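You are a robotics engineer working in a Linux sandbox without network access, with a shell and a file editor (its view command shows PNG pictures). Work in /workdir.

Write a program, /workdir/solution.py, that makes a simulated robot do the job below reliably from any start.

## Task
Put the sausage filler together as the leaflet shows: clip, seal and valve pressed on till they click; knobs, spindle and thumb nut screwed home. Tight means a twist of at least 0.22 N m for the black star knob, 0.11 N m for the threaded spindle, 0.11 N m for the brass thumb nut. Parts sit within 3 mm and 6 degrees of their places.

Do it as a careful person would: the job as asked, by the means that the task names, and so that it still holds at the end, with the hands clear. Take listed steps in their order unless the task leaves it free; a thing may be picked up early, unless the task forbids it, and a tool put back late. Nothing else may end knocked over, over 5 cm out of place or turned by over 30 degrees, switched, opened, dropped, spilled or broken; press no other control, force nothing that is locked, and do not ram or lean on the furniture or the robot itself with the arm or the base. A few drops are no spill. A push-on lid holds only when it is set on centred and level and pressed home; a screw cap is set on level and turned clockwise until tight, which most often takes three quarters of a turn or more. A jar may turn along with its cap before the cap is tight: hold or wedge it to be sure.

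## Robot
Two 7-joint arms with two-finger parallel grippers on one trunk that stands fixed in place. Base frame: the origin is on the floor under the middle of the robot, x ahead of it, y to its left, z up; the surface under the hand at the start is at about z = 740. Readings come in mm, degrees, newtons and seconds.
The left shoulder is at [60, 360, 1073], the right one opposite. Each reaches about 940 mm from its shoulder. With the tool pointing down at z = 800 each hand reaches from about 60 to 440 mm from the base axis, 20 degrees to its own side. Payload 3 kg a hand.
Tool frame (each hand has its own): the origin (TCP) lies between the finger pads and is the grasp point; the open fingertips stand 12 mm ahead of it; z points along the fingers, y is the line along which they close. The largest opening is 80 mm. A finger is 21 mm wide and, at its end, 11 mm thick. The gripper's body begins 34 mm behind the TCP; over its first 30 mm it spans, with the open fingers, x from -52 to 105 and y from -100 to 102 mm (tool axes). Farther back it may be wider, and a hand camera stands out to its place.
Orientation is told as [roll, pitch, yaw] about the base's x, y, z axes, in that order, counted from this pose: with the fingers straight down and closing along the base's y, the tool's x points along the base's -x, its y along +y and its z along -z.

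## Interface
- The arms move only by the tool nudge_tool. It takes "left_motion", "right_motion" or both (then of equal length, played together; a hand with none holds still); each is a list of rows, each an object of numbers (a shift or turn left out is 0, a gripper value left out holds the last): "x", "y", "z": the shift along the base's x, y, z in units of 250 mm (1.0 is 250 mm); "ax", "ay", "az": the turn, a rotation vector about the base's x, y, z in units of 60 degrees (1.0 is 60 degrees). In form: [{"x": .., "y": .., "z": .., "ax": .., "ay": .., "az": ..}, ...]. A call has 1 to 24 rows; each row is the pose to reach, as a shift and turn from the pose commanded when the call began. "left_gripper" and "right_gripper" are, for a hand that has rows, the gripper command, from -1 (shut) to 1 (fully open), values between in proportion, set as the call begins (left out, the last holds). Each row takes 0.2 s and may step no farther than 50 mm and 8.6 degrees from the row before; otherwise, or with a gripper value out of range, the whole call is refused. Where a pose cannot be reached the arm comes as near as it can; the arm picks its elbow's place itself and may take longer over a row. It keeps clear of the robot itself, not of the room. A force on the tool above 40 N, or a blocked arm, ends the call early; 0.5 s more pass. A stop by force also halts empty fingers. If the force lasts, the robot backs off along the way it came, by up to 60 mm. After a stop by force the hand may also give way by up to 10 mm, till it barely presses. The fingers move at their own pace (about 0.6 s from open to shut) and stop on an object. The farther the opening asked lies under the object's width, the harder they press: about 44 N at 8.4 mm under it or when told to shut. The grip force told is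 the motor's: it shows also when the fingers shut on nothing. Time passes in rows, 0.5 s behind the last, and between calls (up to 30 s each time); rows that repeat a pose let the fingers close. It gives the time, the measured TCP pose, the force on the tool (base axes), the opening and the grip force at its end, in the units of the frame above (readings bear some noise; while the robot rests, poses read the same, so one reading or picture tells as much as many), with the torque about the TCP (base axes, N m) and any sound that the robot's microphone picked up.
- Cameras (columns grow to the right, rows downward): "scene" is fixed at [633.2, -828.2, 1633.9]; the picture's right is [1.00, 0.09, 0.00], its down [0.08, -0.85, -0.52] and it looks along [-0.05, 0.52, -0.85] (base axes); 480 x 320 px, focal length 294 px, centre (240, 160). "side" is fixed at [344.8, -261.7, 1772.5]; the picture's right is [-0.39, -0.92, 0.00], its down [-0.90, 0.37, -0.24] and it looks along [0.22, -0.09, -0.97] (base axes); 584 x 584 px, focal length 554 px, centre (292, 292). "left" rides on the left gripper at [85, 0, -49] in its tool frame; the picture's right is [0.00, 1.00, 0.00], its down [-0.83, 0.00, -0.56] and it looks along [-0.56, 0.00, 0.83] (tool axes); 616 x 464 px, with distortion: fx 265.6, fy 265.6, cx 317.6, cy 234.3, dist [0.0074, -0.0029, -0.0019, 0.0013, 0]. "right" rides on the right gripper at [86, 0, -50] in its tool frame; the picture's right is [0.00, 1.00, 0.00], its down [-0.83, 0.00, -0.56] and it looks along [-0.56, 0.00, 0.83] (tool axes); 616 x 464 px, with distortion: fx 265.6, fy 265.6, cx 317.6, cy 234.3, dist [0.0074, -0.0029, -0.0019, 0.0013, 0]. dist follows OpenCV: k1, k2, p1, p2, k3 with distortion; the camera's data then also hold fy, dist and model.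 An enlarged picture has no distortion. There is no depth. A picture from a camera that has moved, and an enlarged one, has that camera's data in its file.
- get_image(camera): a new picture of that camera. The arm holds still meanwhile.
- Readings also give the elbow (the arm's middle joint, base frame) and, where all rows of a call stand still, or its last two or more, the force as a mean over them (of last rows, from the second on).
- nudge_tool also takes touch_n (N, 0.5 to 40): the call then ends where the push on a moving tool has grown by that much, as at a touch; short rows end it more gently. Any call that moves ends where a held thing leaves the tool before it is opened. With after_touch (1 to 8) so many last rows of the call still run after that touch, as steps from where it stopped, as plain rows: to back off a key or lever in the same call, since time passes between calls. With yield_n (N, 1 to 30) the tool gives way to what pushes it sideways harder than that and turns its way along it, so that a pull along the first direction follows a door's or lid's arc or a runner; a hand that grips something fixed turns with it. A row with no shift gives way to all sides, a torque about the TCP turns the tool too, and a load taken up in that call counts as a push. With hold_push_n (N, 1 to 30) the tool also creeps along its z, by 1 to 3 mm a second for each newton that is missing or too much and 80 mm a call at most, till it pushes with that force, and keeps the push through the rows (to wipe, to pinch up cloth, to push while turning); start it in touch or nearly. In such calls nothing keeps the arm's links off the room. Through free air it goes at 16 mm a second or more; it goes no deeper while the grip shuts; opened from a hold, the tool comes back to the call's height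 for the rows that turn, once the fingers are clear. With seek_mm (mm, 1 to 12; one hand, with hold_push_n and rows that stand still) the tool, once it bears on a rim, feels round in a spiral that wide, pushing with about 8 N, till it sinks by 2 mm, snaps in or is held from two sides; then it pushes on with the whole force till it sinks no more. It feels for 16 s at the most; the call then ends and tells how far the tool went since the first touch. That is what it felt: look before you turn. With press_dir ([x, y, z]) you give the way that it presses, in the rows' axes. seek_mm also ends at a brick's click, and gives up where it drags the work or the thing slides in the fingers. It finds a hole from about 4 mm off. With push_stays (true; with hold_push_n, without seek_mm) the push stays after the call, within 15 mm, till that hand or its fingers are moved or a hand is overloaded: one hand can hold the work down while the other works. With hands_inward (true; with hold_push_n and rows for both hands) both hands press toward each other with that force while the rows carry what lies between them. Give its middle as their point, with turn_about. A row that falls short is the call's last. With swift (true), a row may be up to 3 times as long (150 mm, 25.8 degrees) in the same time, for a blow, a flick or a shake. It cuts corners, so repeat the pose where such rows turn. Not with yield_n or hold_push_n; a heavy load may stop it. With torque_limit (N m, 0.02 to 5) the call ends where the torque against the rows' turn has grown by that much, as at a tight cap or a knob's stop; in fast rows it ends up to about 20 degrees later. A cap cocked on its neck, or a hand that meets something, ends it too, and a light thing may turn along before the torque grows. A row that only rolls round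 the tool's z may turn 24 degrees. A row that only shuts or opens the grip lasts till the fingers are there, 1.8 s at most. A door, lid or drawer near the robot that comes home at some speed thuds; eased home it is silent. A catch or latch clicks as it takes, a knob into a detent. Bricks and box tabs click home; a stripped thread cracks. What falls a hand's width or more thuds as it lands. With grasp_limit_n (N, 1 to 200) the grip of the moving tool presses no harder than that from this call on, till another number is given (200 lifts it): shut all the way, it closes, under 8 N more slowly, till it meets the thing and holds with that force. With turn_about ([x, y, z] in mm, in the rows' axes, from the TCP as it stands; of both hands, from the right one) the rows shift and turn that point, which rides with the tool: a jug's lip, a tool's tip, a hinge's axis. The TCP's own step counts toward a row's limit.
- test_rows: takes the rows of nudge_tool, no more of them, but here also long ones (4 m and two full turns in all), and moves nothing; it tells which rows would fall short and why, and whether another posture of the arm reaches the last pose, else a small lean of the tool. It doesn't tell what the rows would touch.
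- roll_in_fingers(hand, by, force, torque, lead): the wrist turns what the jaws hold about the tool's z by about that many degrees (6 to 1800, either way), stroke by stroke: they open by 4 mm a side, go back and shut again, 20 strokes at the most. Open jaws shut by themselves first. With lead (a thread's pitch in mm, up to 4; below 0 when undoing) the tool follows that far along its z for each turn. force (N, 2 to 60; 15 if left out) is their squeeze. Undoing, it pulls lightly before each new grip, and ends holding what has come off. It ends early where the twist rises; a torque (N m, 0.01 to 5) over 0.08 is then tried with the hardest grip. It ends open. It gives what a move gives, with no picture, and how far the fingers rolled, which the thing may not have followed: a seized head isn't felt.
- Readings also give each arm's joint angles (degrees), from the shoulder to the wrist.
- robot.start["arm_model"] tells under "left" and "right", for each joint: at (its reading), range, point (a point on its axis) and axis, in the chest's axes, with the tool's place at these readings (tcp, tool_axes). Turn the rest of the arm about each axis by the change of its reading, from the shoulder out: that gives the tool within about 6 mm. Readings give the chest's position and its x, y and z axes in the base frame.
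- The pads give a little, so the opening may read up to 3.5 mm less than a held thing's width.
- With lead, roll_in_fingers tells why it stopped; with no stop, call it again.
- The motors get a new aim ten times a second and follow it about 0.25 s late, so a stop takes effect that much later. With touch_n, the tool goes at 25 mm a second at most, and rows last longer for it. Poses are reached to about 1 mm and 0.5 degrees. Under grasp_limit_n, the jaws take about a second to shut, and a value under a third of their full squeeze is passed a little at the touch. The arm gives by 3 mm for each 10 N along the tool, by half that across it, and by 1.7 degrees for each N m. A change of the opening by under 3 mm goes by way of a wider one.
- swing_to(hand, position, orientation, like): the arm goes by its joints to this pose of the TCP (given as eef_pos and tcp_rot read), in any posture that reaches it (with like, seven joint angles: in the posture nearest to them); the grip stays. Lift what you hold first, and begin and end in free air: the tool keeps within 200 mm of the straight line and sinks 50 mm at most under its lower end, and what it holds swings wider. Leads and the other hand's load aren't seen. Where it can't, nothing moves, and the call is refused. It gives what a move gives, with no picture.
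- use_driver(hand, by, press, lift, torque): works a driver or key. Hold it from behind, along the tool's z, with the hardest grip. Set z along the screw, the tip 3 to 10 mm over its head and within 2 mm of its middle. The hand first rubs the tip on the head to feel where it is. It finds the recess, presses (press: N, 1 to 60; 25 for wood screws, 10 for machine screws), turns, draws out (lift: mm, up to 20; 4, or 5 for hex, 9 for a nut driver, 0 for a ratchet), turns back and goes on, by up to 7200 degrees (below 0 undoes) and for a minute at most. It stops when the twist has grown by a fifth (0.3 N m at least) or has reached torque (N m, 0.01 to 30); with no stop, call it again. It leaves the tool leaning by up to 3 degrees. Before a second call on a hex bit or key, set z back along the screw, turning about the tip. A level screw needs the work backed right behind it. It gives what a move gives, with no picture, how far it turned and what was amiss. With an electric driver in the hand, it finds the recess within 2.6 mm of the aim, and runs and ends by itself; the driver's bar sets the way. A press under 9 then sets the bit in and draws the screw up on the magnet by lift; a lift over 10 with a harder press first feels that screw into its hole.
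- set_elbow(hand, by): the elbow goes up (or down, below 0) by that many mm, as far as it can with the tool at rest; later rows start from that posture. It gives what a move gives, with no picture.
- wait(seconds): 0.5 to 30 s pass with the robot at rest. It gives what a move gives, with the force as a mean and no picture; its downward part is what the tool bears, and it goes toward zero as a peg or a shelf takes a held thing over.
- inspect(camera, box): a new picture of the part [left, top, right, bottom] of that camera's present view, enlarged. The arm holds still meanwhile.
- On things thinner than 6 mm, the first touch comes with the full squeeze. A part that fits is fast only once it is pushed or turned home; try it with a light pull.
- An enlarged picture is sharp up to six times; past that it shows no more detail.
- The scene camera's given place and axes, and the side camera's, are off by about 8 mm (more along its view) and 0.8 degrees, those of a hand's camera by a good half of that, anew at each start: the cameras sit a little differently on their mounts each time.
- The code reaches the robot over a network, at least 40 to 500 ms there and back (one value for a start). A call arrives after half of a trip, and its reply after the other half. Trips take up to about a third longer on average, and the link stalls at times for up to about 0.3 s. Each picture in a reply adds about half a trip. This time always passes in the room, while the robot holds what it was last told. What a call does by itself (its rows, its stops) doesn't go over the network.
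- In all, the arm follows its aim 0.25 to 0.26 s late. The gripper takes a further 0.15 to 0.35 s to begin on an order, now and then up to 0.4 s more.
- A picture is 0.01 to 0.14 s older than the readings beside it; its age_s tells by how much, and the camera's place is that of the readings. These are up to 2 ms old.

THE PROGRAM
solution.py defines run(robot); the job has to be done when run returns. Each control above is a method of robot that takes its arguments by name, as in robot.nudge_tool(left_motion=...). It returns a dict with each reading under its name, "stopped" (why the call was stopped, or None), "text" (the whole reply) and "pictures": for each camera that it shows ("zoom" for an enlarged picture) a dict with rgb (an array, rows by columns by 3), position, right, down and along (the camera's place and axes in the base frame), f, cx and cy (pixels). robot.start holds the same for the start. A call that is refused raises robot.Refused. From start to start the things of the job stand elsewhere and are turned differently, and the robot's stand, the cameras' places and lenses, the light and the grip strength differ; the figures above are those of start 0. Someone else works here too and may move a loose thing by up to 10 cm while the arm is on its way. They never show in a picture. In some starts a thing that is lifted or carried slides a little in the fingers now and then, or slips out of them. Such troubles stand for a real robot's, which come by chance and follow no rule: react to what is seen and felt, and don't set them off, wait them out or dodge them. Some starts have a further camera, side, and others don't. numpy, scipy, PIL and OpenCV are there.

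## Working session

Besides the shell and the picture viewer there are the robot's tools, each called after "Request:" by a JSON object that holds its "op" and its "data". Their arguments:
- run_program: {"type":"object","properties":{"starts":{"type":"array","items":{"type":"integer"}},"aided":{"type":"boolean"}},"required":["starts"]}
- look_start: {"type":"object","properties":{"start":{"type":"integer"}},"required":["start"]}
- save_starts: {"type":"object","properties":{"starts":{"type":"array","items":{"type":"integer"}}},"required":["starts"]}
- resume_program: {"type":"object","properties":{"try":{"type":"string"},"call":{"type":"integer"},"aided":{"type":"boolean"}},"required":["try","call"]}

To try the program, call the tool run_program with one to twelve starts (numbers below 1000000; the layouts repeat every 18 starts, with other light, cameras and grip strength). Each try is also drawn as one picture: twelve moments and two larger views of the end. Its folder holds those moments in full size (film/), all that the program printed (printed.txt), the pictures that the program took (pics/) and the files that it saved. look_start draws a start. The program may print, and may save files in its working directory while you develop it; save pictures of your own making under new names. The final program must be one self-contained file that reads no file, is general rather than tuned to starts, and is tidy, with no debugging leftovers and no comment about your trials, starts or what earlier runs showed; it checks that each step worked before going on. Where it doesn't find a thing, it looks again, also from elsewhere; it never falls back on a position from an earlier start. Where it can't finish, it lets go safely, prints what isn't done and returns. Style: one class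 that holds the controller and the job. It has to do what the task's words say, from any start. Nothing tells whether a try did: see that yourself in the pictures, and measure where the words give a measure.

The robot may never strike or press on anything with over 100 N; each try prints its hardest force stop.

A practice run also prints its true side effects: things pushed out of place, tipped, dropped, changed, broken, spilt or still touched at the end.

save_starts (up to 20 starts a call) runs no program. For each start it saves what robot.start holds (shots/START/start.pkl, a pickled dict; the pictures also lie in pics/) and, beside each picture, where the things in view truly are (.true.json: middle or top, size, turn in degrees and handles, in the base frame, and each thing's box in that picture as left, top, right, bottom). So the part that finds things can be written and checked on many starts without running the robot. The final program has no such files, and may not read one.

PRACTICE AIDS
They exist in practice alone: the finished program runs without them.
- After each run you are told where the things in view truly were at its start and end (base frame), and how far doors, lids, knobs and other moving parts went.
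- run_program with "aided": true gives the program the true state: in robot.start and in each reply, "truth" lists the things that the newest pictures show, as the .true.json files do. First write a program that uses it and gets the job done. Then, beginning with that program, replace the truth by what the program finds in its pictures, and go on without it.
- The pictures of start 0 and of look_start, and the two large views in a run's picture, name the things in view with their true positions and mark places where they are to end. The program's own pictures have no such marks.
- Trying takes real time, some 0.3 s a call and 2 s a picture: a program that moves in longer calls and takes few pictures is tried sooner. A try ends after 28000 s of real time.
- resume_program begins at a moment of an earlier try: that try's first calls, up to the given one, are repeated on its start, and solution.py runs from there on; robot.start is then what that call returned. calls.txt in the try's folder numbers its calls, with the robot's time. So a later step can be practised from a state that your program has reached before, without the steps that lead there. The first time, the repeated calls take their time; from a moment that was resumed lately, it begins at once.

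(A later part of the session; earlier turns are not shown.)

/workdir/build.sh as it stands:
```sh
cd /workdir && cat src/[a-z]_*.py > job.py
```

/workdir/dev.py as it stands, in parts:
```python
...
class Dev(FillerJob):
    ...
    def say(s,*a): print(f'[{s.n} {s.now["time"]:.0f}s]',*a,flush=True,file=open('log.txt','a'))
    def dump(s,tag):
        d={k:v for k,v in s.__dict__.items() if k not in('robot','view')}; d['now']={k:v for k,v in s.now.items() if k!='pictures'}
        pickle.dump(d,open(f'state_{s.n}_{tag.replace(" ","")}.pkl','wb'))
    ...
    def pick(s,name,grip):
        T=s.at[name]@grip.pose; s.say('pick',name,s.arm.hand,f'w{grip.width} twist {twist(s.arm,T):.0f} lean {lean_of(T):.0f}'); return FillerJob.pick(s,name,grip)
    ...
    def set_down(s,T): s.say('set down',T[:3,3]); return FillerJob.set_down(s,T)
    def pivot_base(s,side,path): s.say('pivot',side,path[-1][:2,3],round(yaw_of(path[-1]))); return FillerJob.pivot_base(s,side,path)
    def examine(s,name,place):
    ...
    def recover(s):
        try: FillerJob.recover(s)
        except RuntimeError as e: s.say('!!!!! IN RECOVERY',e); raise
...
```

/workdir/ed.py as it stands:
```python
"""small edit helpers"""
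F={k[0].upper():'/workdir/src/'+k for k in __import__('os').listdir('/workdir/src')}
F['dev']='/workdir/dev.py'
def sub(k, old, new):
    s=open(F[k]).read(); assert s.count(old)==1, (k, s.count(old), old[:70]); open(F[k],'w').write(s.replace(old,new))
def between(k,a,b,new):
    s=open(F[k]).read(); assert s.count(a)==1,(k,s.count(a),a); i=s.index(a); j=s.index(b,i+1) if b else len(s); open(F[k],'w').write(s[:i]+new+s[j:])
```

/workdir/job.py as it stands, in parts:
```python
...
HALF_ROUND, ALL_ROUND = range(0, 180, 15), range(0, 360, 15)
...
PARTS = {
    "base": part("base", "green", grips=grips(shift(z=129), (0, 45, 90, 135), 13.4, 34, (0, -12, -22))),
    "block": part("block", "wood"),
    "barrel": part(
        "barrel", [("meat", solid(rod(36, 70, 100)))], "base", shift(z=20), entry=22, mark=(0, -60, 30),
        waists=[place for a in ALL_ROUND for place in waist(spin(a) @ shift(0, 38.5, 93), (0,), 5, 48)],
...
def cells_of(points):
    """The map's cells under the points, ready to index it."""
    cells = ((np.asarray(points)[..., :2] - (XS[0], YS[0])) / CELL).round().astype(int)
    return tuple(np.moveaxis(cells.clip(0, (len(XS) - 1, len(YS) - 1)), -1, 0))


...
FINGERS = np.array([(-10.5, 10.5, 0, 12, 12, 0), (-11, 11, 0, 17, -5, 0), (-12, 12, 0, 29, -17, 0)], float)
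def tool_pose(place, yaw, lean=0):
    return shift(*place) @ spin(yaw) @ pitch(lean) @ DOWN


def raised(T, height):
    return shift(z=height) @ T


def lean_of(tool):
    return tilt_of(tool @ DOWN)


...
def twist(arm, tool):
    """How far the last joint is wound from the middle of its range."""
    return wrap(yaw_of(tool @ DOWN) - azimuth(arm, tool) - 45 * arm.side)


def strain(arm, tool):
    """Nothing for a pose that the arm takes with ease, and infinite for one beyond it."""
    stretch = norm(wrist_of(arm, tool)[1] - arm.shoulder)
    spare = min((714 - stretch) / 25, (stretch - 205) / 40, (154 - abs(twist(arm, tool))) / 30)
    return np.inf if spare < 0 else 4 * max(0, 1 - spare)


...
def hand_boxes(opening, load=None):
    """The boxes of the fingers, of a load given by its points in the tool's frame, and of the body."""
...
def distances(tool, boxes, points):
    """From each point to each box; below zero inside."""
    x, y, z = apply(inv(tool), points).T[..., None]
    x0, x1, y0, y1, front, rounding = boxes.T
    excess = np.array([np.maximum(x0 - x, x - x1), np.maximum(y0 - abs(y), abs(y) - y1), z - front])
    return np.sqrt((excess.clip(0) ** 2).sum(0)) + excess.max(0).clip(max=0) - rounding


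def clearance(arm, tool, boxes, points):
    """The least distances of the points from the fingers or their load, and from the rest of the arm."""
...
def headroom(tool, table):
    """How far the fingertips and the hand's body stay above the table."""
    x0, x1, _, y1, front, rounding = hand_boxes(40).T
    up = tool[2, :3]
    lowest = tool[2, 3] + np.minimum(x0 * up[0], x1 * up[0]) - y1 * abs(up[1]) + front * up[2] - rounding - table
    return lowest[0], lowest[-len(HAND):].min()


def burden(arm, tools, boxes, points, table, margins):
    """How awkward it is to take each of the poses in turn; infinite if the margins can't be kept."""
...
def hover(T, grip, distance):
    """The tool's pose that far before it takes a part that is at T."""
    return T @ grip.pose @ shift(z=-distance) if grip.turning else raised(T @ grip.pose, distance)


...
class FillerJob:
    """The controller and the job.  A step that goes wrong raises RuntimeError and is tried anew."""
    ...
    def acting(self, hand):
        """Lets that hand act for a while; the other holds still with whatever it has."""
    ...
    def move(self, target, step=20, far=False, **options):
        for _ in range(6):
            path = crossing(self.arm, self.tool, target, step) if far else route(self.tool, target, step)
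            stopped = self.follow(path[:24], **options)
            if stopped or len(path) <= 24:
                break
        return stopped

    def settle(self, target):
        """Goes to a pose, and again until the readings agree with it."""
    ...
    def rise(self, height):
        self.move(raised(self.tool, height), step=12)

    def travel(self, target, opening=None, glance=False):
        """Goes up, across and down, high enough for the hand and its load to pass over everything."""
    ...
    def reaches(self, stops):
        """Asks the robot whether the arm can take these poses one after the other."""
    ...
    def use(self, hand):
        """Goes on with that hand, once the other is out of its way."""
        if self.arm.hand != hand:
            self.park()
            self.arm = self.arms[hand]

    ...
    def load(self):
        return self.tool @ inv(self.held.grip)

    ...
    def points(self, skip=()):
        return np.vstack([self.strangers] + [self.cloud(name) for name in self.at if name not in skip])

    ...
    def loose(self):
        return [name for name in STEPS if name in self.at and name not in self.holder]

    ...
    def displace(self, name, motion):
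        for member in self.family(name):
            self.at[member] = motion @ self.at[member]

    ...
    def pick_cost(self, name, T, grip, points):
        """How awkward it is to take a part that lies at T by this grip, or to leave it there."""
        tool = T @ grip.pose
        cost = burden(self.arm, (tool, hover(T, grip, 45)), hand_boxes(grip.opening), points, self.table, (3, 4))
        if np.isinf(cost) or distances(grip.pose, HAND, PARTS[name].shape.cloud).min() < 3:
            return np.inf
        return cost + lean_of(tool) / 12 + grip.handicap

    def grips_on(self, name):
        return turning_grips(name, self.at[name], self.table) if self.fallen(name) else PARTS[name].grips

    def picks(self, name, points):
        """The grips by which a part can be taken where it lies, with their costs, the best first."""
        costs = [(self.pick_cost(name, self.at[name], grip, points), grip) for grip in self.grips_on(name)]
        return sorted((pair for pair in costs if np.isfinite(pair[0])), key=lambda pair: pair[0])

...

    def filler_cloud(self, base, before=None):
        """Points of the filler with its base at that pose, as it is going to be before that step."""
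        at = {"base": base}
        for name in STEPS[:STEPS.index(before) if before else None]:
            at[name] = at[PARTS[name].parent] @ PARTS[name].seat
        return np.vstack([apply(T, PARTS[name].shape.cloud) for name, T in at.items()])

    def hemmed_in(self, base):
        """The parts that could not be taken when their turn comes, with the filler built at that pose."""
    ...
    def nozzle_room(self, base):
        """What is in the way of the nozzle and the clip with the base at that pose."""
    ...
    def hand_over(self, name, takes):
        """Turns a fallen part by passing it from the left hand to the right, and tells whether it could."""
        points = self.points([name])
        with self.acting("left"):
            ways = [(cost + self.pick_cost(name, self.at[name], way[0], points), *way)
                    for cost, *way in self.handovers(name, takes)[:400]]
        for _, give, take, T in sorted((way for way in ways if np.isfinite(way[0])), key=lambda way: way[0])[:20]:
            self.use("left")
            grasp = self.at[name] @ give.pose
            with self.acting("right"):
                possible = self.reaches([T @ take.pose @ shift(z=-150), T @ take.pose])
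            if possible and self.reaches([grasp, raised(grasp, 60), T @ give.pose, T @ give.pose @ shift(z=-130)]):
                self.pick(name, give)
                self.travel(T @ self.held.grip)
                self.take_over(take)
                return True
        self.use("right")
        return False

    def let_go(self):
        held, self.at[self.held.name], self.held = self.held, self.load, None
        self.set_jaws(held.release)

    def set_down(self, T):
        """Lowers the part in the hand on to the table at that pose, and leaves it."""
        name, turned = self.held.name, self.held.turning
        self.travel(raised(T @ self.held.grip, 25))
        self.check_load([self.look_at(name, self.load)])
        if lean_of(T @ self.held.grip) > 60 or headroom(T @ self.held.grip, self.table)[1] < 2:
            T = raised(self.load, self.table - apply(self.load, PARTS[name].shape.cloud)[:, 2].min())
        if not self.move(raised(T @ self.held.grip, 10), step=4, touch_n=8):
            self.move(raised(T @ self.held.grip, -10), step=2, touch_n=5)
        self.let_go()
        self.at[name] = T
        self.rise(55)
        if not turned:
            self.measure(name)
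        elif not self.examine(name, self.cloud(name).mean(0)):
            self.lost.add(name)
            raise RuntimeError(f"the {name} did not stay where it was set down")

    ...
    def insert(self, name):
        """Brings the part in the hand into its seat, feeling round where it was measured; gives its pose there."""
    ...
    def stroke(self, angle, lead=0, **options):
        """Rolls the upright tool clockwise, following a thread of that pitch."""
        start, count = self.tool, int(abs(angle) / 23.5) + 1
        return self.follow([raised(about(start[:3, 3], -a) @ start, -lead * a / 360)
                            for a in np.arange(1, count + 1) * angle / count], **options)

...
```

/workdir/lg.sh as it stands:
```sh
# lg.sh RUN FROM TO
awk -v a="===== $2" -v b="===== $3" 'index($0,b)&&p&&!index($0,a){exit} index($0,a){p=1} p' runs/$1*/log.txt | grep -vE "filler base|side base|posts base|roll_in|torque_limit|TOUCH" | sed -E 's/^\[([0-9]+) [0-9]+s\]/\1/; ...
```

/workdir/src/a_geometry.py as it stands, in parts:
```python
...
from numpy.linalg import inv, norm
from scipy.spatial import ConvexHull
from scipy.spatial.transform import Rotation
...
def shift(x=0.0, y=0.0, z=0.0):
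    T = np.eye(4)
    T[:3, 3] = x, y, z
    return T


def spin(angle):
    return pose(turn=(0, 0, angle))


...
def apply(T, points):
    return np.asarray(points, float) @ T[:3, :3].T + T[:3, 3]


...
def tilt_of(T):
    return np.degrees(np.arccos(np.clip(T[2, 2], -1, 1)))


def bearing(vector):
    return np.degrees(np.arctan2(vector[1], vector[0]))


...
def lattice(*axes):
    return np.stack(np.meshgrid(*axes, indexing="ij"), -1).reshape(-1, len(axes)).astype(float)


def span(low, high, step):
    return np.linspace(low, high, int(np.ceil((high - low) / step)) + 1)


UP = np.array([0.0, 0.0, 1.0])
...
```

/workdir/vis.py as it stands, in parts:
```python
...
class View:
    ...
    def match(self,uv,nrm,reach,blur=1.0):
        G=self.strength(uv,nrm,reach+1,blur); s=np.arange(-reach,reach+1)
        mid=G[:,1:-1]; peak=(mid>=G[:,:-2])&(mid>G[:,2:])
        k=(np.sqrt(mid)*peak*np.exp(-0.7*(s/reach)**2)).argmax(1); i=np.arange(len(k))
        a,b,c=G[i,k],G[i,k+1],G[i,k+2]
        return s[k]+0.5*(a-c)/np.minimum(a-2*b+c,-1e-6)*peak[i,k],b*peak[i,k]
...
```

Request:
{"op": "run_program", "data": {"starts": [22,39], "aided": true}}

```text
start 22: the program ran to its end; ended at 292 s after 117 calls; force stops 0; side effects: none; picture: runs/038_start22/film.png
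truly, at the start (base frame, mm): green filler base middle [655.0, -136.0, 819.0], turned -92.0 degrees; filled steel barrel middle [626.0, 86.0, 790.0], turned -161.0 degrees; white nozzle middle [480.0, -177.0, 754.0], turned 98.0 degrees; white piston middle [357.0, 84.0, 760.0], turned -1.0 degrees; green bridge bar middle [378.0, -417.0, 747.0], turned -114.0 degrees; crank middle [598.0, -563.0, 762.0], turned -27.0 degrees; red nozzle clip middle [719.0, -334.0, 764.0], turned 108.0 degrees; orange seal ring middle [460.0, 133.0, 744.0], turned 25.0 degrees; blue air valve middle [522.0, -314.0, 781.0], turned -108.0 degrees; black star knob middle [426.0, -73.0, 753.0], turned -1.0 degrees; black star knob middle [518.0, -53.0, 753.0], turned -99.0 degrees; threaded spindle middle [571.0, -331.0, 803.0], turned -108.0 degrees; brass thumb nut middle [405.0, -256.0, 751.0], turned -111.0 degrees; black crown knob middle [498.0, 315.0, 753.0], turned -90.0 degrees; three-armed crown middle [403.0, 285.0, 749.0], turned -90.0 degrees; spindle block middle [551.0, -324.0, 757.0], turned -108.0 degrees
truly, at the end (base frame, mm): green filler base middle [655.0, -136.0, 819.0], turned -92.0 degrees; filled steel barrel middle [636.0, -135.0, 810.0], turned -91.0 degrees; white nozzle middle [536.0, -124.0, 754.0], turned 166.0 degrees; white piston middle [357.0, 84.0, 760.0], turned -1.0 degrees; green bridge bar middle [378.0, -417.0, 747.0], turned -114.0 degrees; crank middle [598.0, -563.0, 762.0], turned -27.0 degrees; red nozzle clip middle [719.0, -334.0, 764.0], turned 108.0 degrees; orange seal ring middle [460.0, 133.0, 744.0], turned 25.0 degrees; blue air valve middle [522.0, -314.0, 781.0], turned -108.0 degrees; black star knob middle [426.0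, -73.0, 753.0], turned -1.0 degrees; black star knob middle [518.0, -53.0, 753.0], turned -97.0 degrees; threaded spindle middle [571.0, -331.0, 803.0], turned -108.0 degrees; brass thumb nut middle [405.0, -256.0, 751.0], turned -111.0 degrees; carrot round middle [395.0, 724.0, 761.0], turned -53.0 degrees; carrot round middle [473.0, 730.0, 761.0], turned 21.0 degrees; squash round middle [473.0, 655.0, 761.0], turned 21.0 degrees
Trying again, since the nozzle slipped out of the fingers.
Trying again, since there is no way to take the nozzle.
Trying again, since there is no way to take the nozzle.
Trying again, since there is no way to take the nozzle.
Trying again, since there is no way to take the nozzle.
Trying again, since there is no way to take the nozzle.
Trying again, since there is no way to take the nozzle.
Trying again, since there is no way to take the nozzle.
Trying again, since there is no way to take the nozzle.
Giving up, since there is no way to take the nozzle. Not done: nozzle, clip, piston, seal, valve, bridge, knob 1, knob 2, spindle, crank, nut

start 39: the program ran to its end; ended at 811 s after 363 calls; force stops 0; side effects: none; picture: runs/038_start39/film.png
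truly, at the start (base frame, mm): green filler base middle [671.0, 47.0, 819.0], turned -104.0 degrees; filled steel barrel middle [516.0, -242.0, 790.0], turned 128.0 degrees; white nozzle middle [397.0, -234.0, 754.0], turned 90.0 degrees; white piston middle [422.0, 152.0, 760.0], turned -160.0 degrees; green bridge bar middle [449.0, -462.0, 747.0], turned 174.0 degrees; crank middle [673.0, -483.0, 762.0], turned 168.0 degrees; red nozzle clip middle [499.0, -353.0, 764.0], turned 170.0 degrees; orange seal ring middle [467.0, 37.0, 744.0], turned 48.0 degrees; blue air valve middle [592.0, -394.0, 781.0], turned -103.0 degrees; black star knob middle [477.0, -121.0, 753.0], turned 94.0 degrees; black star knob middle [628.0, -315.0, 753.0], turned -177.0 degrees; threaded spindle middle [643.0, -405.0, 803.0], turned -103.0 degrees; brass thumb nut middle [664.0, -238.0, 751.0], turned -7.0 degrees; spindle block middle [621.0, -400.0, 757.0], turned -103.0 degrees; black crown knob middle [548.0, 315.0, 753.0], turned -90.0 degrees; three-armed crown middle [453.0, 285.0, 749.0], turned -90.0 degrees
truly, at the end (base frame, mm): green filler base middle [671.0, 47.0, 819.0], turned -104.0 degrees; filled steel barrel middle [655.0, 51.0, 810.0], turned -104.0 degrees; white nozzle middle [575.0, 71.0, 781.0], turned -38.0 degrees; white piston middle [668.0, 48.0, 850.0], turned -166.0 degrees; green bridge bar middle [449.0, -462.0, 747.0], turned 174.0 degrees; crank middle [673.0, -483.0, 762.0], turned 168.0 degrees; red nozzle clip middle [603.0, 64.0, 792.0], turned 76.0 degrees; orange seal ring middle [467.0, 37.0, 744.0], turned 48.0 degrees; blue air valve middle [592.0, -394.0, 781.0], turned -103.0 degrees; black star knob middle [477.0, -121.0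, 753.0], turned 94.0 degrees; black star knob middle [628.0, -315.0, 753.0], turned -177.0 degrees; threaded spindle middle [643.0, -405.0, 803.0], turned -103.0 degrees; brass thumb nut middle [664.0, -238.0, 751.0], turned -7.0 degrees; black crown knob middle [548.0, 315.0, 753.0], turned -90.0 degrees; sausage filler leaflet middle [905.0, -199.0, 873.0], turned -82.0 degrees; three-armed crown middle [453.0, 285.0, 749.0], turned -90.0 degrees
```

```bash
cd /workdir; sh lg.sh 038_start22 nozzle clip 220 | head -40; ls runs/038_start22/ | tail -30 | tr '\n' ' '; echo; grep -E "swing|TROUBLE|=====|out of reach" runs/038_start39/log.txt | cut -c1-200; grep -n swing runs/038_start39/calls.txt; python - <<'E'
import pickle,glob,sys
sys.path.insert(0,'/workdir')
from dev import *
for f in sorted(glob.glob('runs/038_start39/state_*.pkl'),key=lambda f:int(f.split('_')[2])):
    d=pickle.load(open(f,'rb')); print(f.split('/')[-1],np.round(d['now']['right_joint angles']),np.round(d['now']['left_joint angles']))
E
```

```text
83 ===== nozzle real 183s
84 pick nozzle right w19.3 twist -136 lean 32
89 #11 measure nozzle [477.1 -148.6 756.7] q0.99 err [1.1 0.4 -0.7] yaw 0.2 tilt 96.8/97 
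97 #12 load1 nozzle [477.4 -149.4 789.4] q0.98 err [0.2 0.7 0.1] yaw 3.7 tilt 98.6/98 
99 [507.6 -147.2 873.4] w 0.0 F [-0.5 -0.1 0.4] {} heard: thud | stopped in row 24 (right hand): the held thing left the tool
99 !!!!! TROUBLE the nozzle slipped out of the fingers
100 SEARCH nozzle
107 ===== nozzle real 219s
107 !!!!! TROUBLE there is no way to take the nozzle
108 ===== nozzle real 223s
108 !!!!! TROUBLE there is no way to take the nozzle
109 ===== nozzle real 225s
109 !!!!! TROUBLE there is no way to take the nozzle
110 ===== nozzle real 228s
110 !!!!! TROUBLE there is no way to take the nozzle
111 ===== nozzle real 230s
111 !!!!! TROUBLE there is no way to take the nozzle
112 ===== nozzle real 233s
112 !!!!! TROUBLE there is no way to take the nozzle
113 ===== nozzle real 235s
113 !!!!! TROUBLE there is no way to take the nozzle
114 ===== nozzle real 237s
114 !!!!! TROUBLE there is no way to take the nozzle
115 ===== nozzle real 240s
115 !!!!! TROUBLE there is no way to take the nozzle
117 real 244.4217517375946 cpu 79.181613726
o010_study_barrel.jpg o011_measure_nozzle.jpg o012_load1_nozzle.jpg pics printed.txt solution.py state_107_nozzle.pkl state_107_trouble.pkl state_108_nozzle.pkl state_108_trouble.pkl state_109_nozzle.pkl state_109_trouble.pkl state_110_nozzle.pkl state_110_trouble.pkl state_111_nozzle.pkl state_111_trouble.pkl state_112_nozzle.pkl state_112_trouble.pkl state_113_nozzle.pkl state_113_trouble.pkl state_114_nozzle.pkl state_114_trouble.pkl state_115_nozzle.pkl state_115_trouble.pkl state_38_barrel.pkl state_38_survey.pkl state_83_nozzle.pkl state_99_trouble.pkl track.txt views.txt 
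[39 114s] ===== barrel real 104s
[85 207s] ===== nozzle real 192s
[128 280s] ===== lay clip 180
[219 488s] ===== clip real 425s
[317 735s] ===== piston real 679s
176:176 395.0 s swing_to
287:287 668.5 s swing_to
state_39_survey.pkl [  1.  11.  28. 140. -10.  31.   7.] [-12. -41. -40. 138. -26.  77.  -7.]
state_39_barrel.pkl [  1.  11.  28. 140. -10.  31.   7.] [-12. -41. -40. 138. -26.  77.  -7.]
state_85_nozzle.pkl [ 23.  38.  17.  88. -12.  56.  40.] [-12. -40. -39. 138. -25.  77.  -7.]
state_219_clip.pkl [ -34.   25.   -5.  119.    3.   36. -115.] [-34. -33. -22. 139. -13.  73. -19.]
state_317_piston.pkl [ 27.  35.  14. 102. -44.  38. -94.] [-34. -33. -22. 139. -13.  73. -18.]
```

View /workdir/runs/038_start22/film.png

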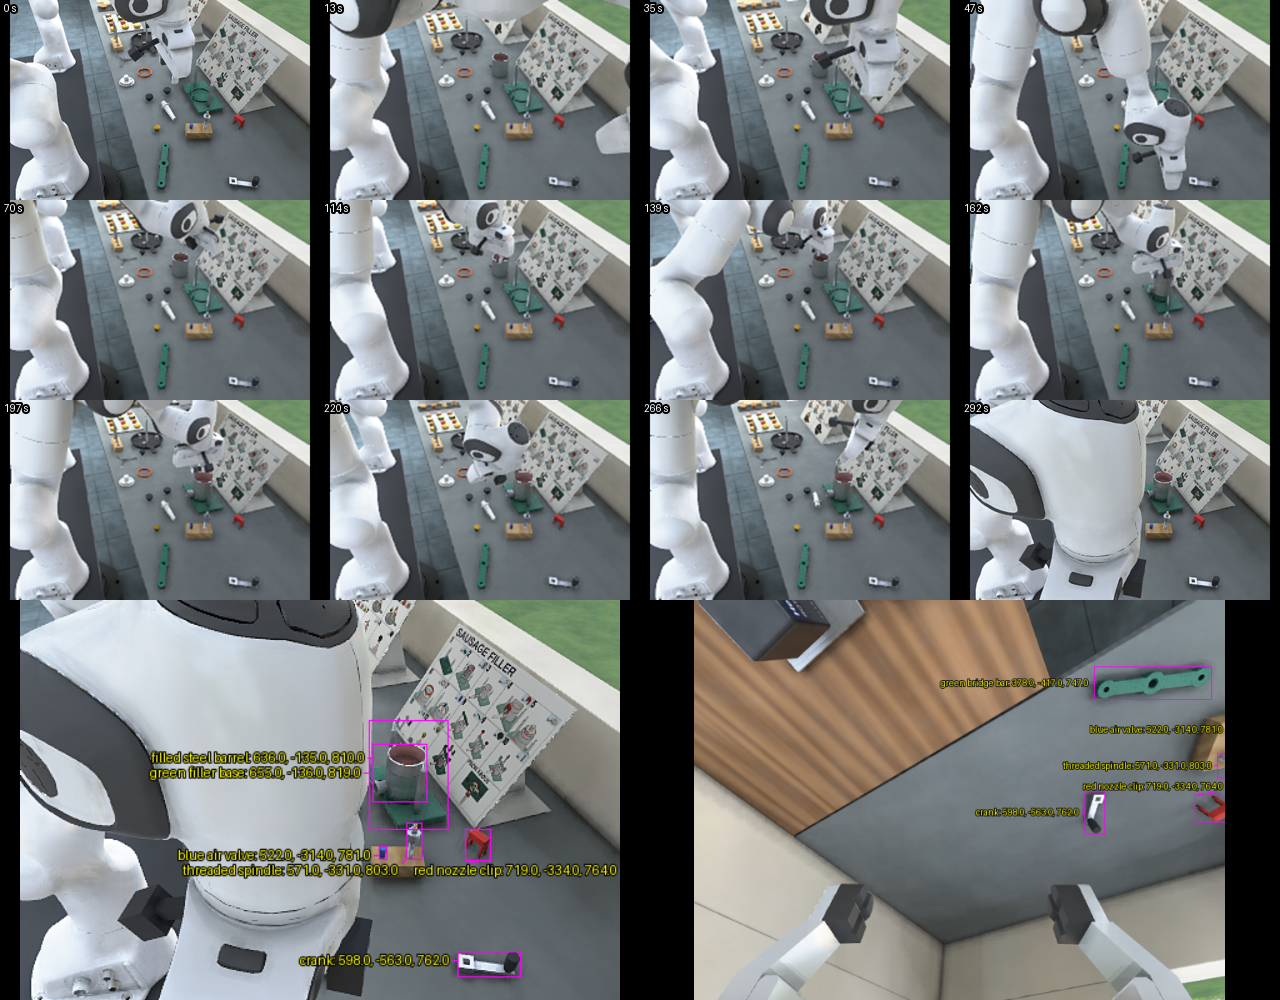

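```bash
cd /workdir; cat > t18.py <<'E'
import sys; sys.path.insert(0,'/workdir')
from dev import *
j=Dev(None,'runs/038_start22/state_107_nozzle.pkl')
n='nozzle'; T=j.at[n]
print(j.at['base'][:3,3],T[:3,3],bearing(-T[:3,2]),tilt_of(T), j.holder)
pts=j.points([n])
for hand in ('right','left'):
  with j.acting(hand):
    print(hand,len(j.picks(n,pts)))
    for g in PARTS[n].grips:
        tool=T@g.pose
        print(g.width,round(lean_of(tool)),'twist',round(twist(j.arm,tool)),'strain',round(strain(j.arm,tool),1),np.round(headroom(tool,740),1),np.round(clearance(j.arm,tool,hand_boxes(g.opening),pts),1),np.round(clearance(j.arm,hover(T,g,45),hand_boxes(g.opening),pts),1),j.pick_cost(n,T,g,pts))
print(j.nozzle_room(j.at['base']),j.hemmed_in(j.at['base']))
E
python t18.py
```

```text
[ 647.7 -136.7  740. ] [ 531.2 -151.5  756.7] -103.51001314651485 96.79999999670373 {'valve': 'block', 'spindle': 'block', 'barrel': 'base'}
right 0
19.3 7 twist 3 strain 0 [ 2.2 37.8] [ -7.9 -39.8] [  8.6 -30.8] inf
19.3 7 twist -177 strain inf [ 2.2 37.8] [ -7.9 -39.8] [  8.6 -30.8] inf
19.3 0 twist 5 strain 0 [ 4.5 39.5] [ -7.2 -39.3] [  9. -29.] inf
19.3 14 twist -179 strain inf [ 2.4 37.2] [ -8.4 -38.4] [  8.7 -30.3] inf
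19.3 19 twist 0 strain 0 [ 2.5 36. ] [ -8.4 -37. ] [  9.  -30.2] inf
19.3 5 twist -174 strain inf [ 4.3 39.9] [ -6.6 -37.9] [  9.1 -28.2] inf
19.3 13 twist 9 strain 0 [ 4.1 39.1] [ -5.6 -34.4] [  9.2 -26.4] inf
19.3 27 twist 178 strain inf [ 2.7 12.3] [ -6.6 -33.1] [  9.1 -29. ] inf
19.3 32 twist -3 strain 0 [ 2.9 28.1] [ -5.1 -29.9] [  9.2 -27.6] inf
19.3 18 twist -170 strain inf [ 3.9 37.6] [ -5.5 -31.6] [  9.2 -25.2] inf
19.3 25 twist 12 strain 0 [ 3.7 16.5] [ -4.5 -26.6] [  9.3 -22.7] inf
19.3 39 twist 175 strain inf [  3.1 -11.2] [ -4.2 -25.1] [  9.3 -25. ] inf
17.5 0 twist 3 strain 0 [ 4.3 39.3] [ -1.5 -38.4] [ 10.  -28.6] inf
17.5 14 twist 179 strain inf [ 2.2 37. ] [  3.1 -31.6] [ 10.2 -26.1] inf
17.5 19 twist -2 strain 0 [ 2.3 35.8] [  4.9 -27.8] [ 10.4 -24.4] inf
17.5 5 twist -176 strain inf [ 4.2 39.7] [ -3.3 -39.8] [ 10.2 -29.2] inf
17.5 18 twist 8 strain 0 [ 3.8 30.3] [ -7.4 -38.6] [ 11.3 -30.4] inf
17.5 32 twist 175 strain inf [2.7 2.3] [  3.1 -21.7] [ 11.6 -19.7] inf
20 0 twist 9 strain 0 [ 6.1 41.1] [ 11.6 -18.2] [ 22.6 -11.9] inf
20 14 twist -176 strain inf [ 4.  38.8] [  5.2 -33. ] [ 23.8 -23. ] inf
20 19 twist 3 strain 0 [ 3.4 36.9] [  2.6 -36.6] [ 22.9 -26.6] inf
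20 5 twist -170 strain inf [ 5.2 40.8] [ 13.5 -13.1] [22.5 -9.2] inf
20 18 twist 15 strain 0 [ 3.4 30. ] [17.7 -3. ] [22.  -2.8] inf
20 32 twist 180 strain inf [2.4 2. ] [ -1.9 -39.9] [ 19.1 -35.7] inf
left 0
19.3 7 twist 165 strain inf [ 2.2 37.8] [ -7.9 -39.8] [  8.6 -30.8] inf
19.3 7 twist -15 strain 0 [ 2.2 37.8] [ -7.9 -39.8] [  8.6 -30.8] inf
19.3 0 twist 166 strain inf [ 4.5 39.5] [ -7.2 -39.3] [  9. -29.] inf
19.3 14 twist -17 strain 0 [ 2.4 37.2] [ -8.4 -38.4] [  8.7 -30.3] inf
19.3 19 twist 161 strain inf [ 2.5 36. ] [ -8.4 -37. ] [  9.  -30.2] inf
19.3 5 twist -12 strain 0 [ 4.3 39.9] [ -6.6 -37.9] [  9.1 -28.2] inf
19.3 13 twist 170 strain inf [ 4.1 39.1] [ -5.6 -34.4] [  9.2 -26.4] inf
19.3 27 twist -21 strain 0 [ 2.7 12.3] [ -6.6 -33.1] [  9.1 -29. ] inf
19.3 32 twist 158 strain inf [ 2.9 28.1] [ -5.1 -29.9] [  9.2 -27.6] inf
19.3 18 twist -9 strain 0 [ 3.9 37.6] [ -5.5 -31.6] [  9.2 -25.2] inf
19.3 25 twist 172 strain inf [ 3.7 16.5] [ -4.5 -26.6] [  9.3 -22.7] inf
19.3 39 twist -24 strain 0 [  3.1 -11.2] [ -4.2 -25.1] [  9.3 -25. ] inf
17.5 0 twist 165 strain inf [ 4.3 39.3] [ -1.5 -38.4] [ 10.  -28.6] inf
17.5 14 twist -19 strain 0 [ 2.2 37. ] [  3.1 -31.6] [ 10.2 -26.1] inf
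17.5 19 twist 160 strain inf [ 2.3 35.8] [  4.9 -27.8] [ 10.4 -24.4] inf
17.5 5 twist -14 strain 0 [ 4.2 39.7] [ -3.3 -39.8] [ 10.2 -29.2] inf
17.5 18 twist 169 strain inf [ 3.8 30.3] [ -7.4 -38.6] [ 11.3 -30.4] inf
17.5 32 twist -24 strain 0 [2.7 2.3] [  3.1 -21.7] [ 11.6 -19.7] inf
20 0 twist 170 strain inf [ 6.1 41.1] [ 11.6 -18.2] [ 22.6 -11.9] inf
20 14 twist -14 strain 0 [ 4.  38.8] [  5.2 -33. ] [ 23.8 -23. ] inf
20 19 twist 165 strain inf [ 3.4 36.9] [  2.6 -36.6] [ 22.9 -26.6] inf
20 5 twist -9 strain 0 [ 5.2 40.8] [ 13.5 -13.1] [22.5 -9.2] inf
20 18 twist 174 strain inf [ 3.4 30. ] [17.7 -3. ] [22.  -2.8] inf
20 32 twist -18 strain 0 [2.4 2. ] [ -1.9 -39.9] [ 19.1 -35.7] inf
set() {'nozzle'}
```

```bash
cd /workdir; cat > t20.py <<'E'
import sys; sys.path.insert(0,'/workdir')
from dev import *
import glob
n=0
for f in sorted(glob.glob('runs/0[23]*/log.txt')):
    L=open(f).read().split('\n'); d=os.path.dirname(f)
    for k,l in enumerate(L):
        m=re.match(r'\[(\d+) .*TROUBLE the (.*) slipped',l)
        if m:
            try: s=pickle.load(open(f'{d}/state_{m[1]}_trouble.pkl','rb'))
            except Exception as e: continue
            p=(inv(s['at']['base'])@s['at'][m[2]])[:3,3]
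            nxt=[re.sub(r'.*TROUBLE |.*RECOVERY ','',x)[:34] for x in L[k+1:k+40] if '!!!!!' in x][:2]
            print(d[5:],m[2],np.round(p).astype(int),nxt)
E
python t20.py; sed -n 1,200p src/a_geometry.py | grep -n "def " ; grep -n "def cells_of" -A6 src/*.py; grep -n "cloud" src/a_geometry.py src/b_shapes.py
```

```text
029_start5 piston [133 231 181] ['the seal does not sit in its place', 'the seal does not sit in its place']
029_start6 seal [-37 203 167] ['the seal does not sit in its place', 'the seal does not sit in its place']
032_start11 piston [-52 209 153] ['the seal slipped out of the finger']
032_start11 seal [-92 330 168] []
032_start11 crank [-208  -52  229] []
032_start13 nut [  90 -112  280] []
032_start14 knob 2 [-194  -60  190] []
032_start9 crank [ 285 -138  280] []
032_start9 nut [135 -61 295] ['the nut slipped out of the fingers']
032_start9 nut [174 -78 294] []
033_start26 seal [ -18 -301  166] []
033_start26 knob 1 [ 63 257 189] []
033_start26 nut [142 219 221] []
033_start28 clip [ -65 -285  148] ['the piston slipped out of the fing']
033_start28 piston [-64 148 181] []
033_start28 bridge [-140  209   32] []
033_start28 bridge [  4   0 175] ['the bridge is not to be seen', 'the bridge is not to be seen']
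033_start32 knob 2 [-86  -9 190] ['the knob 2 is not to be seen in it', 'the knob 2 is not to be seen in it']
033_start34 barrel [-203  109   32] ['the barrel slipped out of the fing', 'the barrel is not to be seen']
033_start34 barrel [-203   98  145] ['the barrel is not to be seen', 'the barrel is not to be seen']
033_start35 bridge [  92 -104   32] []
033_start35 knob 1 [ 266 -104  144] ['the knob 1 is not where it was']
034_start22 bridge [ 290 -263   31] []
034_start28 knob 1 [-179   17  152] []
034_start28 knob 1 [ 73   3 150] ['there is no way to take the knob 1', 'there is no way to take the knob 1']
034_start37 bridge [366  54 148] []
034_start37 spindle [-212 -150  194] []
036_start36 piston [  62 -375  318] ['the seal slipped out of the finger', 'the seal needs another grip']
036_start36 seal [ 137 -133  182] ['the seal needs another grip', 'the seal needs another grip']
036_start36 valve [ 175 -118  280] ['the valve is not to be seen', 'there is no way to take the valve']
037_start22 clip [-180 -108   80] []
037_start39 spindle [  0  -2 174] []
038_start22 nozzle [  48 -133  128] ['there is no way to take the nozzle', 'there is no way to take the nozzle']
22:def pose(place=(0, 0, 0), turn=(0, 0, 0)):
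29:def shift(x=0.0, y=0.0, z=0.0):
35:def spin(angle):
39:def pitch(angle):
43:def apply(T, points):
47:def turn_of(T):
51:def wrap(angle):
55:def yaw_of(T):
60:def tilt_of(T):
64:def bearing(vector):
68:def gap(A, B):
72:def angle_between(A, B):
76:def lattice(*axes):
80:def span(low, high, step):
90:def loft(rings, closed=False):
107:def lathe(profile, at=np.eye(4), closed=False, lobes=0.0):
117:def rod(radius, low, high, at=np.eye(4), bevel=0.0):
122:def tube(outer, inner, low, high, at=np.eye(4)):
126:def oblong(xs, ys, z):
131:def square(half, z):
135:def box(xs, ys, zs):
139:def solid(*pieces):
src/e_finding.py:121:def cells_of(points):
src/e_finding.py-122-    """The map's cells under the points, ready to index it."""
src/e_finding.py-123-    cells = ((np.asarray(points)[..., :2] - (XS[0], YS[0])) / CELL).round().astype(int)
src/e_finding.py-124-    return tuple(np.moveaxis(cells.clip(0, (len(XS) - 1, len(YS) - 1)), -1, 0))
src/e_finding.py-125-
src/e_finding.py-126-
src/e_finding.py-127-def about(point, angle):
src/a_geometry.py:140:    """A rigid shape made of closed pieces, with its faces, its edges and a cloud of points on them."""
src/a_geometry.py:150:    cloud = np.vstack([np.linspace(a, b, int(norm(b - a) / 6) + 2) for a, b in vertices[edges]])
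src/a_geometry.py:151:    cloud = cloud[np.unique(np.round(cloud / 6), axis=0, return_index=True)[1]]
src/a_geometry.py:154:    return Record(pieces=[v for v, _ in pieces], vertices=vertices, faces=faces, normals=normals, cloud=cloud,
src/b_shapes.py:11:    planes, middle, found = ConvexHull(shape.vertices).equations, shape.cloud.mean(0), []
```

```bash
cd /workdir; cat > /tmp/e.py <<'E'
import sys; sys.path.insert(0,'/workdir')
from ed import *
sub('A','from scipy.spatial import ConvexHull','from scipy.spatial import ConvexHull, KDTree')
sub('H','''    def filler_cloud(self, base, before=None):''','''    def shoves(self, name):
        """Strokes by which the shut fingers can push a part to where it is easier to take, the best first.

        Each is given as a cost, the tool's first and last pose, and the part's shift.
        """
        cloud, points, boxes, found = self.cloud(name), self.points([name]), hand_boxes(0), []
        floor, choice = max(cloud[:, 2].min(), self.table), self.grips_on(name)
        obstacles = KDTree(points[points[:, 2] > floor + 3])
        for heading, length in lattice(ALL_ROUND, (45, 80, 120)):
            way = apply(spin(heading), (1, 0, 0))
            room = [obstacles.query(cloud + distance * way)[0].min() for distance in span(0, length, 10)]
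            if min(room) < min(8, room[0] - 1) or not self.top[cells_of(cloud + (length + 60) * way)].all():
                continue
            motion = shift(*length * way + (self.table - floor) * UP)
            later = [self.pick_cost(name, motion @ self.at[name], grip, points) for grip in choice[:24]]
            later = min([*later, 60 - min(room[-1], 100) / 5]) + length / 30
            for turn, lean in lattice(range(0, 360, 90), (0, 15, -15, 30, -30)):
                tool = tool_pose(cloud.mean(0), heading + turn, lean)
                tool = raised(tool, 3 - headroom(tool, floor)[0])
                backs = span(0, 130, 2.5)
                least = distances(tool, boxes, cloud + backs[:, None, None] * way).min(0)
                back = backs[least.min(1) < 5].max(initial=0) + 2.5
                tools = [shift(*(distance - back) * way) @ tool for distance in (0, length / 2, length + 7)]
                cost = burden(self.arm, [*tools, raised(tools[0], 45)], boxes, points, floor, (2, 4))
                if np.isfinite(cost) and least[:, len(FINGERS):][backs >= back - 7].min() > 3:
                    found.append((cost + later + abs(lean) / 12, tools[0], tools[2], motion))
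        return sorted(found, key=lambda stroke: stroke[0])

    def filler_cloud(self, base, before=None):''')
sub('I','''                    self.use("right")
                    return
        raise RuntimeError(f"there is no way to take the {name}")
''','''                    self.use("right")
                    return
        if name not in self.loose() or not any(self.shove(name, hand) for hand in ("right", "left")):
            raise RuntimeError(f"there is no way to take the {name}")

    def shove(self, name, hand):
        """Pushes a part that can't be gripped along with that hand's fingertips, and tells whether it could."""
        with self.acting(hand):
            strokes = self.shoves(name)
        for _, start, end, motion in strokes[:8]:
            self.use(hand)
            if self.reaches([raised(start, 60), start, end]):
                self.travel(raised(start, 60), 0)
                self.settle(raised(start, 45))
                if not self.move(start, step=4, touch_n=4):
                    self.move(end, step=5, touch_n=6)
                    self.displace(name, motion)
                self.rise(65)
                self.use("right")
                self.lost.add(name)
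                self.recover()
                return True
        return False
''')
E
python /tmp/e.py; sh build.sh; sed -n 43,46p src/a_geometry.py; ls runs/034_start28/state*trouble* runs/037_start20/state*trouble* | tr '\n' ' '; cat > t18.py <<'E'
import sys; sys.path.insert(0,'/workdir')
from dev import *
import glob
last=lambda r:sorted(glob.glob(f'runs/{r}/state_*_trouble.pkl'),key=lambda f:int(f.split('_')[2]))[-1]
for r,n in (('038_start22','nozzle'),('034_start28','knob 1'),('037_start20','crank')):
  j=Dev(None,last(r)); print(r,n,(inv(j.at['base'])@j.at[n])[:3,3],tilt_of(j.at[n]),j.cloud(n)[:,2].min())
  for hand in ('right','left'):
    with j.acting(hand):
        t=time.time(); S=j.shoves(n); print(hand,len(j.picks(n,j.points([n]))),len(S),time.time()-t)
        for c,a,b,m in S[:3]: print('  ',round(c,1),a[:3,3],b[:3,3],round(lean_of(a)),round(twist(j.arm,a)),(inv(j.at['base'])@m@j.at[n])[:3,3])
E
python t18.py
```

```text
def apply(T, points):
    return np.asarray(points, float) @ T[:3, :3].T + T[:3, 3]


runs/034_start28/state_170_trouble.pkl runs/034_start28/state_694_trouble.pkl runs/034_start28/state_730_trouble.pkl runs/034_start28/state_731_trouble.pkl runs/034_start28/state_732_trouble.pkl runs/034_start28/state_733_trouble.pkl runs/034_start28/state_734_trouble.pkl runs/034_start28/state_735_trouble.pkl runs/034_start28/state_736_trouble.pkl runs/037_start20/state_360_trouble.pkl runs/037_start20/state_953_trouble.pkl runs/037_start20/state_954_trouble.pkl runs/037_start20/state_955_trouble.pkl runs/037_start20/state_956_trouble.pkl runs/037_start20/state_957_trouble.pkl runs/037_start20/state_958_trouble.pkl runs/037_start20/state_959_trouble.pkl runs/037_start20/state_960_trouble.pkl runs/037_start20/state_961_trouble.pkl runs/037_start20/state_962_trouble.pkl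 038_start22 nozzle [  17.7 -116.2   16.7] 96.79999999670373 739.2885346041148
right 0 12 10.59485673904419
   9.8 [575.  -65.7 757.3] [ 531.5 -141.   757.3] 15 -110 [  87.9 -154.5   16.7]
   10.9 [575.  -65.7 757.3] [ 511.5 -175.7  757.3] 15 -110 [ 123.  -173.6   16.7]
   11.4 [575.  -65.7 757.3] [ 549.  -110.7  757.3] 15 -110 [  57.2 -137.7   16.7]
left 0 13 9.54846978187561
   10.0 [575.  -65.7 757.3] [ 531.5 -141.   757.3] 15 55 [  87.9 -154.5   16.7]
   10.9 [556.3 -55.3 757.3] [ 533.8 -139.3  757.3] 15 72 [  95.4 -135.    16.7]
   11.3 [575.  -65.7 757.3] [ 511.5 -175.7  757.3] 15 55 [ 123.  -173.6   16.7]
034_start28 knob 1 [-137.3  119.1   25.9] 179.2447278454319 739.6805850275022
right 390 471 23.7619149684906
   3.1 [431.8 -47.6 755. ] [457.8  -2.5 755. ] 0 -115 [-116.9  159.3   25.9]
   3.3 [466.8  13.1 755. ] [440.8 -32.  755. ] 0 -118 [-157.7   79.    25.9]
   3.6 [466.8  13.1 755. ] [440.8 -32.  755. ] 0 62 [-157.7   79.    25.9]
left 385 460 23.701613903045654
   3.0 [424.5 -42.  755. ] [461.3  -5.2 755. ] 0 48 [-107.2  152.6   25.9]
   3.0 [483.1  -8.2 755. ] [432.8 -21.7 755. ] 0 11 [-180.1  105.2   25.9]
   3.0 [431.8 -47.6 755. ] [457.8  -2.5 755. ] 0 63 [-116.9  159.3   25.9]
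037_start20 crank [   1.4 -340.6   76.1] 90.17950548705879 740.0616138213384
right 0 83 18.163811683654785
   43.4 [ 541.8 -525.4  757.4] [ 593.8 -525.4  757.4] 15 -24 [  41.9 -320.9   76. ]
   43.4 [ 543.5 -538.3  757.4] [ 593.7 -524.9  757.4] 15 -6 [  35.4 -311.1   76. ]
   43.4 [ 564.  -629.2  757.4] [ 577.4 -579.   757.4] 15 -117 [  -7.1 -296.4   76. ]
left 0 0 7.058732986450195
```

```bash
cd /workdir; cat > /tmp/e.py <<'E'
import sys; sys.path.insert(0,'/workdir')
from ed import *
sub('H','found.append((cost + later + abs(lean) / 12, tools[0]','found.append((cost + later + (abs(lean) + back) / 12, tools[0]')
sub('dev','    def pivot_base(s,side,path)','''    def shove(s,name,hand):
        s.say('SHOVE',name,hand,s.at[name][:3,3]); r=FillerJob.shove(s,name,hand); s.say('shoved',r,s.at[name][:3,3],tilt_of(s.at[name])); return r
    def pivot_base(s,side,path)''')
E
python /tmp/e.py; sh build.sh; cat > sol_shove.py <<'E'
import os
os.environ['OMP_NUM_THREADS']=os.environ['OPENBLAS_NUM_THREADS']='1'
import sys; sys.path.insert(0,'/workdir')
from dev import *
class Lay(Dev):
    """practice: puts parts down close to the filler on purpose, to rehearse pushing them clear"""
    skip=False
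    def make_room(s):
        if not s.skip: Dev.make_room(s)
    def lay(s,name,places):
        pts=s.points([name])
        opts=[(c+s.pick_cost(name,T,g,pts),g,T) for c,g in s.picks(name,pts) for T in places]
        c,g,T=min(opts,key=lambda o:o[0]); s.say('===== lay',name,c)
        if np.isfinite(c): s.pick(name,g); s.set_down(T)
    def mount(s,name):
        if name=='clip': raise GeneratorExit
        if name=='barrel' and not hasattr(s,'laid'):
            s.laid=1; s.make_room(); B=s.at['base']
            s.lay('nozzle',[B@shift(x,-112)@spin(a)@PARTS['nozzle'].rest for x,a in ((-30,0),(30,180))])
            s.lay('nut',[B@shift(x,y,20) for x in (62,-62) for y in (-34,)])
        s.skip=name=='barrel'
        return Dev.mount(s,name)
def run(robot):
    j=Lay(robot)
    try: j.run()
    except GeneratorExit: pass
    except Exception: traceback.print_exc(file=sys.stdout); j.dump('fail')
    j.say('real',time.time()-j.t0,'cpu',time.process_time())
E
cp sol_shove.py solution.py
```

```text
(no output)
```

Request:
{"op": "run_program", "data": {"starts": [22,39], "aided": true}}

```text
start 22: the program ran to its end; ended at 720 s after 352 calls; force stops 0; side effects: none; picture: runs/039_start22/film.png
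truly, at the start (base frame, mm): green filler base middle [655.0, -136.0, 819.0], turned -92.0 degrees; filled steel barrel middle [626.0, 86.0, 790.0], turned -161.0 degrees; white nozzle middle [480.0, -177.0, 754.0], turned 98.0 degrees; white piston middle [357.0, 84.0, 760.0], turned -1.0 degrees; green bridge bar middle [378.0, -417.0, 747.0], turned -114.0 degrees; crank middle [598.0, -563.0, 762.0], turned -27.0 degrees; red nozzle clip middle [719.0, -334.0, 764.0], turned 108.0 degrees; orange seal ring middle [460.0, 133.0, 744.0], turned 25.0 degrees; blue air valve middle [522.0, -314.0, 781.0], turned -108.0 degrees; black star knob middle [426.0, -73.0, 753.0], turned -1.0 degrees; black star knob middle [518.0, -53.0, 753.0], turned -99.0 degrees; threaded spindle middle [571.0, -331.0, 803.0], turned -108.0 degrees; brass thumb nut middle [405.0, -256.0, 751.0], turned -111.0 degrees; black crown knob middle [498.0, 315.0, 753.0], turned -90.0 degrees; three-armed crown middle [403.0, 285.0, 749.0], turned -90.0 degrees; spindle block middle [551.0, -324.0, 757.0], turned -108.0 degrees
truly, at the end (base frame, mm): green filler base middle [655.0, -135.0, 819.0], turned -92.0 degrees; filled steel barrel middle [638.0, -135.0, 810.0], turned -92.0 degrees; white nozzle middle [556.0, -132.0, 781.0], turned -9.0 degrees; white piston middle [357.0, 84.0, 760.0], turned -1.0 degrees; green bridge bar middle [378.0, -417.0, 747.0], turned -114.0 degrees; crank middle [598.0, -563.0, 762.0], turned -27.0 degrees; red nozzle clip middle [719.0, -334.0, 764.0], turned 108.0 degrees; orange seal ring middle [460.0, 133.0, 744.0], turned 25.0 degrees; blue air valve middle [522.0, -314.0, 781.0], turned -108.0 degrees; black star knob middle [426.0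, -73.0, 753.0], turned -1.0 degrees; black star knob middle [518.0, -53.0, 753.0], turned -99.0 degrees; threaded spindle middle [571.0, -331.0, 803.0], turned -108.0 degrees; brass thumb nut middle [405.0, -256.0, 751.0], turned -111.0 degrees; spindle block middle [551.0, -324.0, 757.0], turned -108.0 degrees; sausage filler leaflet middle [846.0, -70.0, 873.0], turned -90.0 degrees; carrot round middle [395.0, 724.0, 761.0], turned -53.0 degrees
Trying again, since the barrel does not go in.
Trying again, since not in sight where it was: base.

start 39: the program ran to its end; ended at 254 s after 127 calls; force stops 0; side effects: none; picture: runs/039_start39/film.png
truly, at the start (base frame, mm): green filler base middle [671.0, 47.0, 819.0], turned -104.0 degrees; filled steel barrel middle [516.0, -242.0, 790.0], turned 128.0 degrees; white nozzle middle [397.0, -234.0, 754.0], turned 90.0 degrees; white piston middle [422.0, 152.0, 760.0], turned -160.0 degrees; green bridge bar middle [449.0, -462.0, 747.0], turned 174.0 degrees; crank middle [673.0, -483.0, 762.0], turned 168.0 degrees; red nozzle clip middle [499.0, -353.0, 764.0], turned 170.0 degrees; orange seal ring middle [467.0, 37.0, 744.0], turned 48.0 degrees; blue air valve middle [592.0, -394.0, 781.0], turned -103.0 degrees; black star knob middle [477.0, -121.0, 753.0], turned 94.0 degrees; black star knob middle [628.0, -315.0, 753.0], turned -177.0 degrees; threaded spindle middle [643.0, -405.0, 803.0], turned -103.0 degrees; brass thumb nut middle [664.0, -238.0, 751.0], turned -7.0 degrees; spindle block middle [621.0, -400.0, 757.0], turned -103.0 degrees; black crown knob middle [548.0, 315.0, 753.0], turned -90.0 degrees; three-armed crown middle [453.0, 285.0, 749.0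], turned -90.0 degrees
truly, at the end (base frame, mm): green filler base middle [671.0, 47.0, 819.0], turned -104.0 degrees; filled steel barrel middle [655.0, 51.0, 810.0], turned -104.0 degrees; white nozzle middle [575.0, 71.0, 781.0], turned -3.0 degrees; white piston middle [422.0, 152.0, 760.0], turned -160.0 degrees; green bridge bar middle [449.0, -462.0, 747.0], turned 174.0 degrees; crank middle [673.0, -483.0, 762.0], turned 168.0 degrees; red nozzle clip middle [499.0, -353.0, 764.0], turned 170.0 degrees; orange seal ring middle [467.0, 37.0, 744.0], turned 48.0 degrees; blue air valve middle [592.0, -394.0, 781.0], turned -103.0 degrees; black star knob middle [477.0, -121.0, 753.0], turned 94.0 degrees; black star knob middle [628.0, -315.0, 753.0], turned -177.0 degrees; threaded spindle middle [643.0, -405.0, 803.0], turned -103.0 degrees; brass thumb nut middle [664.0, -238.0, 751.0], turned -7.0 degrees; black crown knob middle [548.0, 315.0, 753.0], turned -90.0 degrees; three-armed crown middle [453.0, 285.0, 749.0], turned -90.0 degrees; steel skewer middle [428.0, 405.0, 823.0], turned -90.0 degrees
Trying again, since min() iterable argument is empty.
```

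```bash
cd /workdir; grep -E "=====|TROUBLE|pick|set down|hove|SEARCH|push |pivot|examine" runs/039_start22/log.txt | cut -c1-160 | awk '!/push False/ || ++n<4'; grep -E "=====|TROUBLE|pick|set down|hove|SEARCH|pivot|File" runs/039_start39/log.txt | cut -c1-160
```

```text
[39 102s] ===== lay nozzle inf
[39 102s] ===== lay nut inf
[39 102s] ===== barrel real 93s
[45 110s] pick barrel right w3.6 twist -66 lean 0
[79 176s]   push False  [-0.  -0.3 26.5]
[91 200s]   push False  [ 0.5  0.2 26.3]
[104 224s]   push False  [ 0.9 -0.3 25.5]
[212 455s] !!!!! TROUBLE the barrel does not go in
[216 467s] ===== barrel real 437s
[216 467s] set down [612.9  75.  740. ]
[231 490s] pick barrel right w3.6 twist 0 lean 0
[283 587s]   push True  [-0.1  0.1  1.2]
[297 608s] ===== nozzle real 581s
[298 608s] pick nozzle right w19.3 twist -135 lean 32
[302 615s] !!!!! TROUBLE not in sight where it was: base
[303 619s] SEARCH base
[309 626s] ===== nozzle real 606s
[310 626s] pick nozzle right w19.3 twist 34 lean 7
[344 704s]   push True  [ 0.  -0.2  1.1]
[39 97s] !!!!! TROUBLE min() iterable argument is empty
  File "/workdir/dev.py", line 97, in logged
  File "solution.py", line 19, in mount
  File "solution.py", line 13, in lay
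    c,g,T=min(opts,key=lambda o:o[0]); s.say('===== lay',name,c)
[40 101s] ===== barrel real 91s
[45 107s] pick barrel right w3.6 twist -114 lean 0
[88 186s] ===== nozzle real 176s
[89 186s] pick nozzle right w19.3 twist 33 lean 14
```

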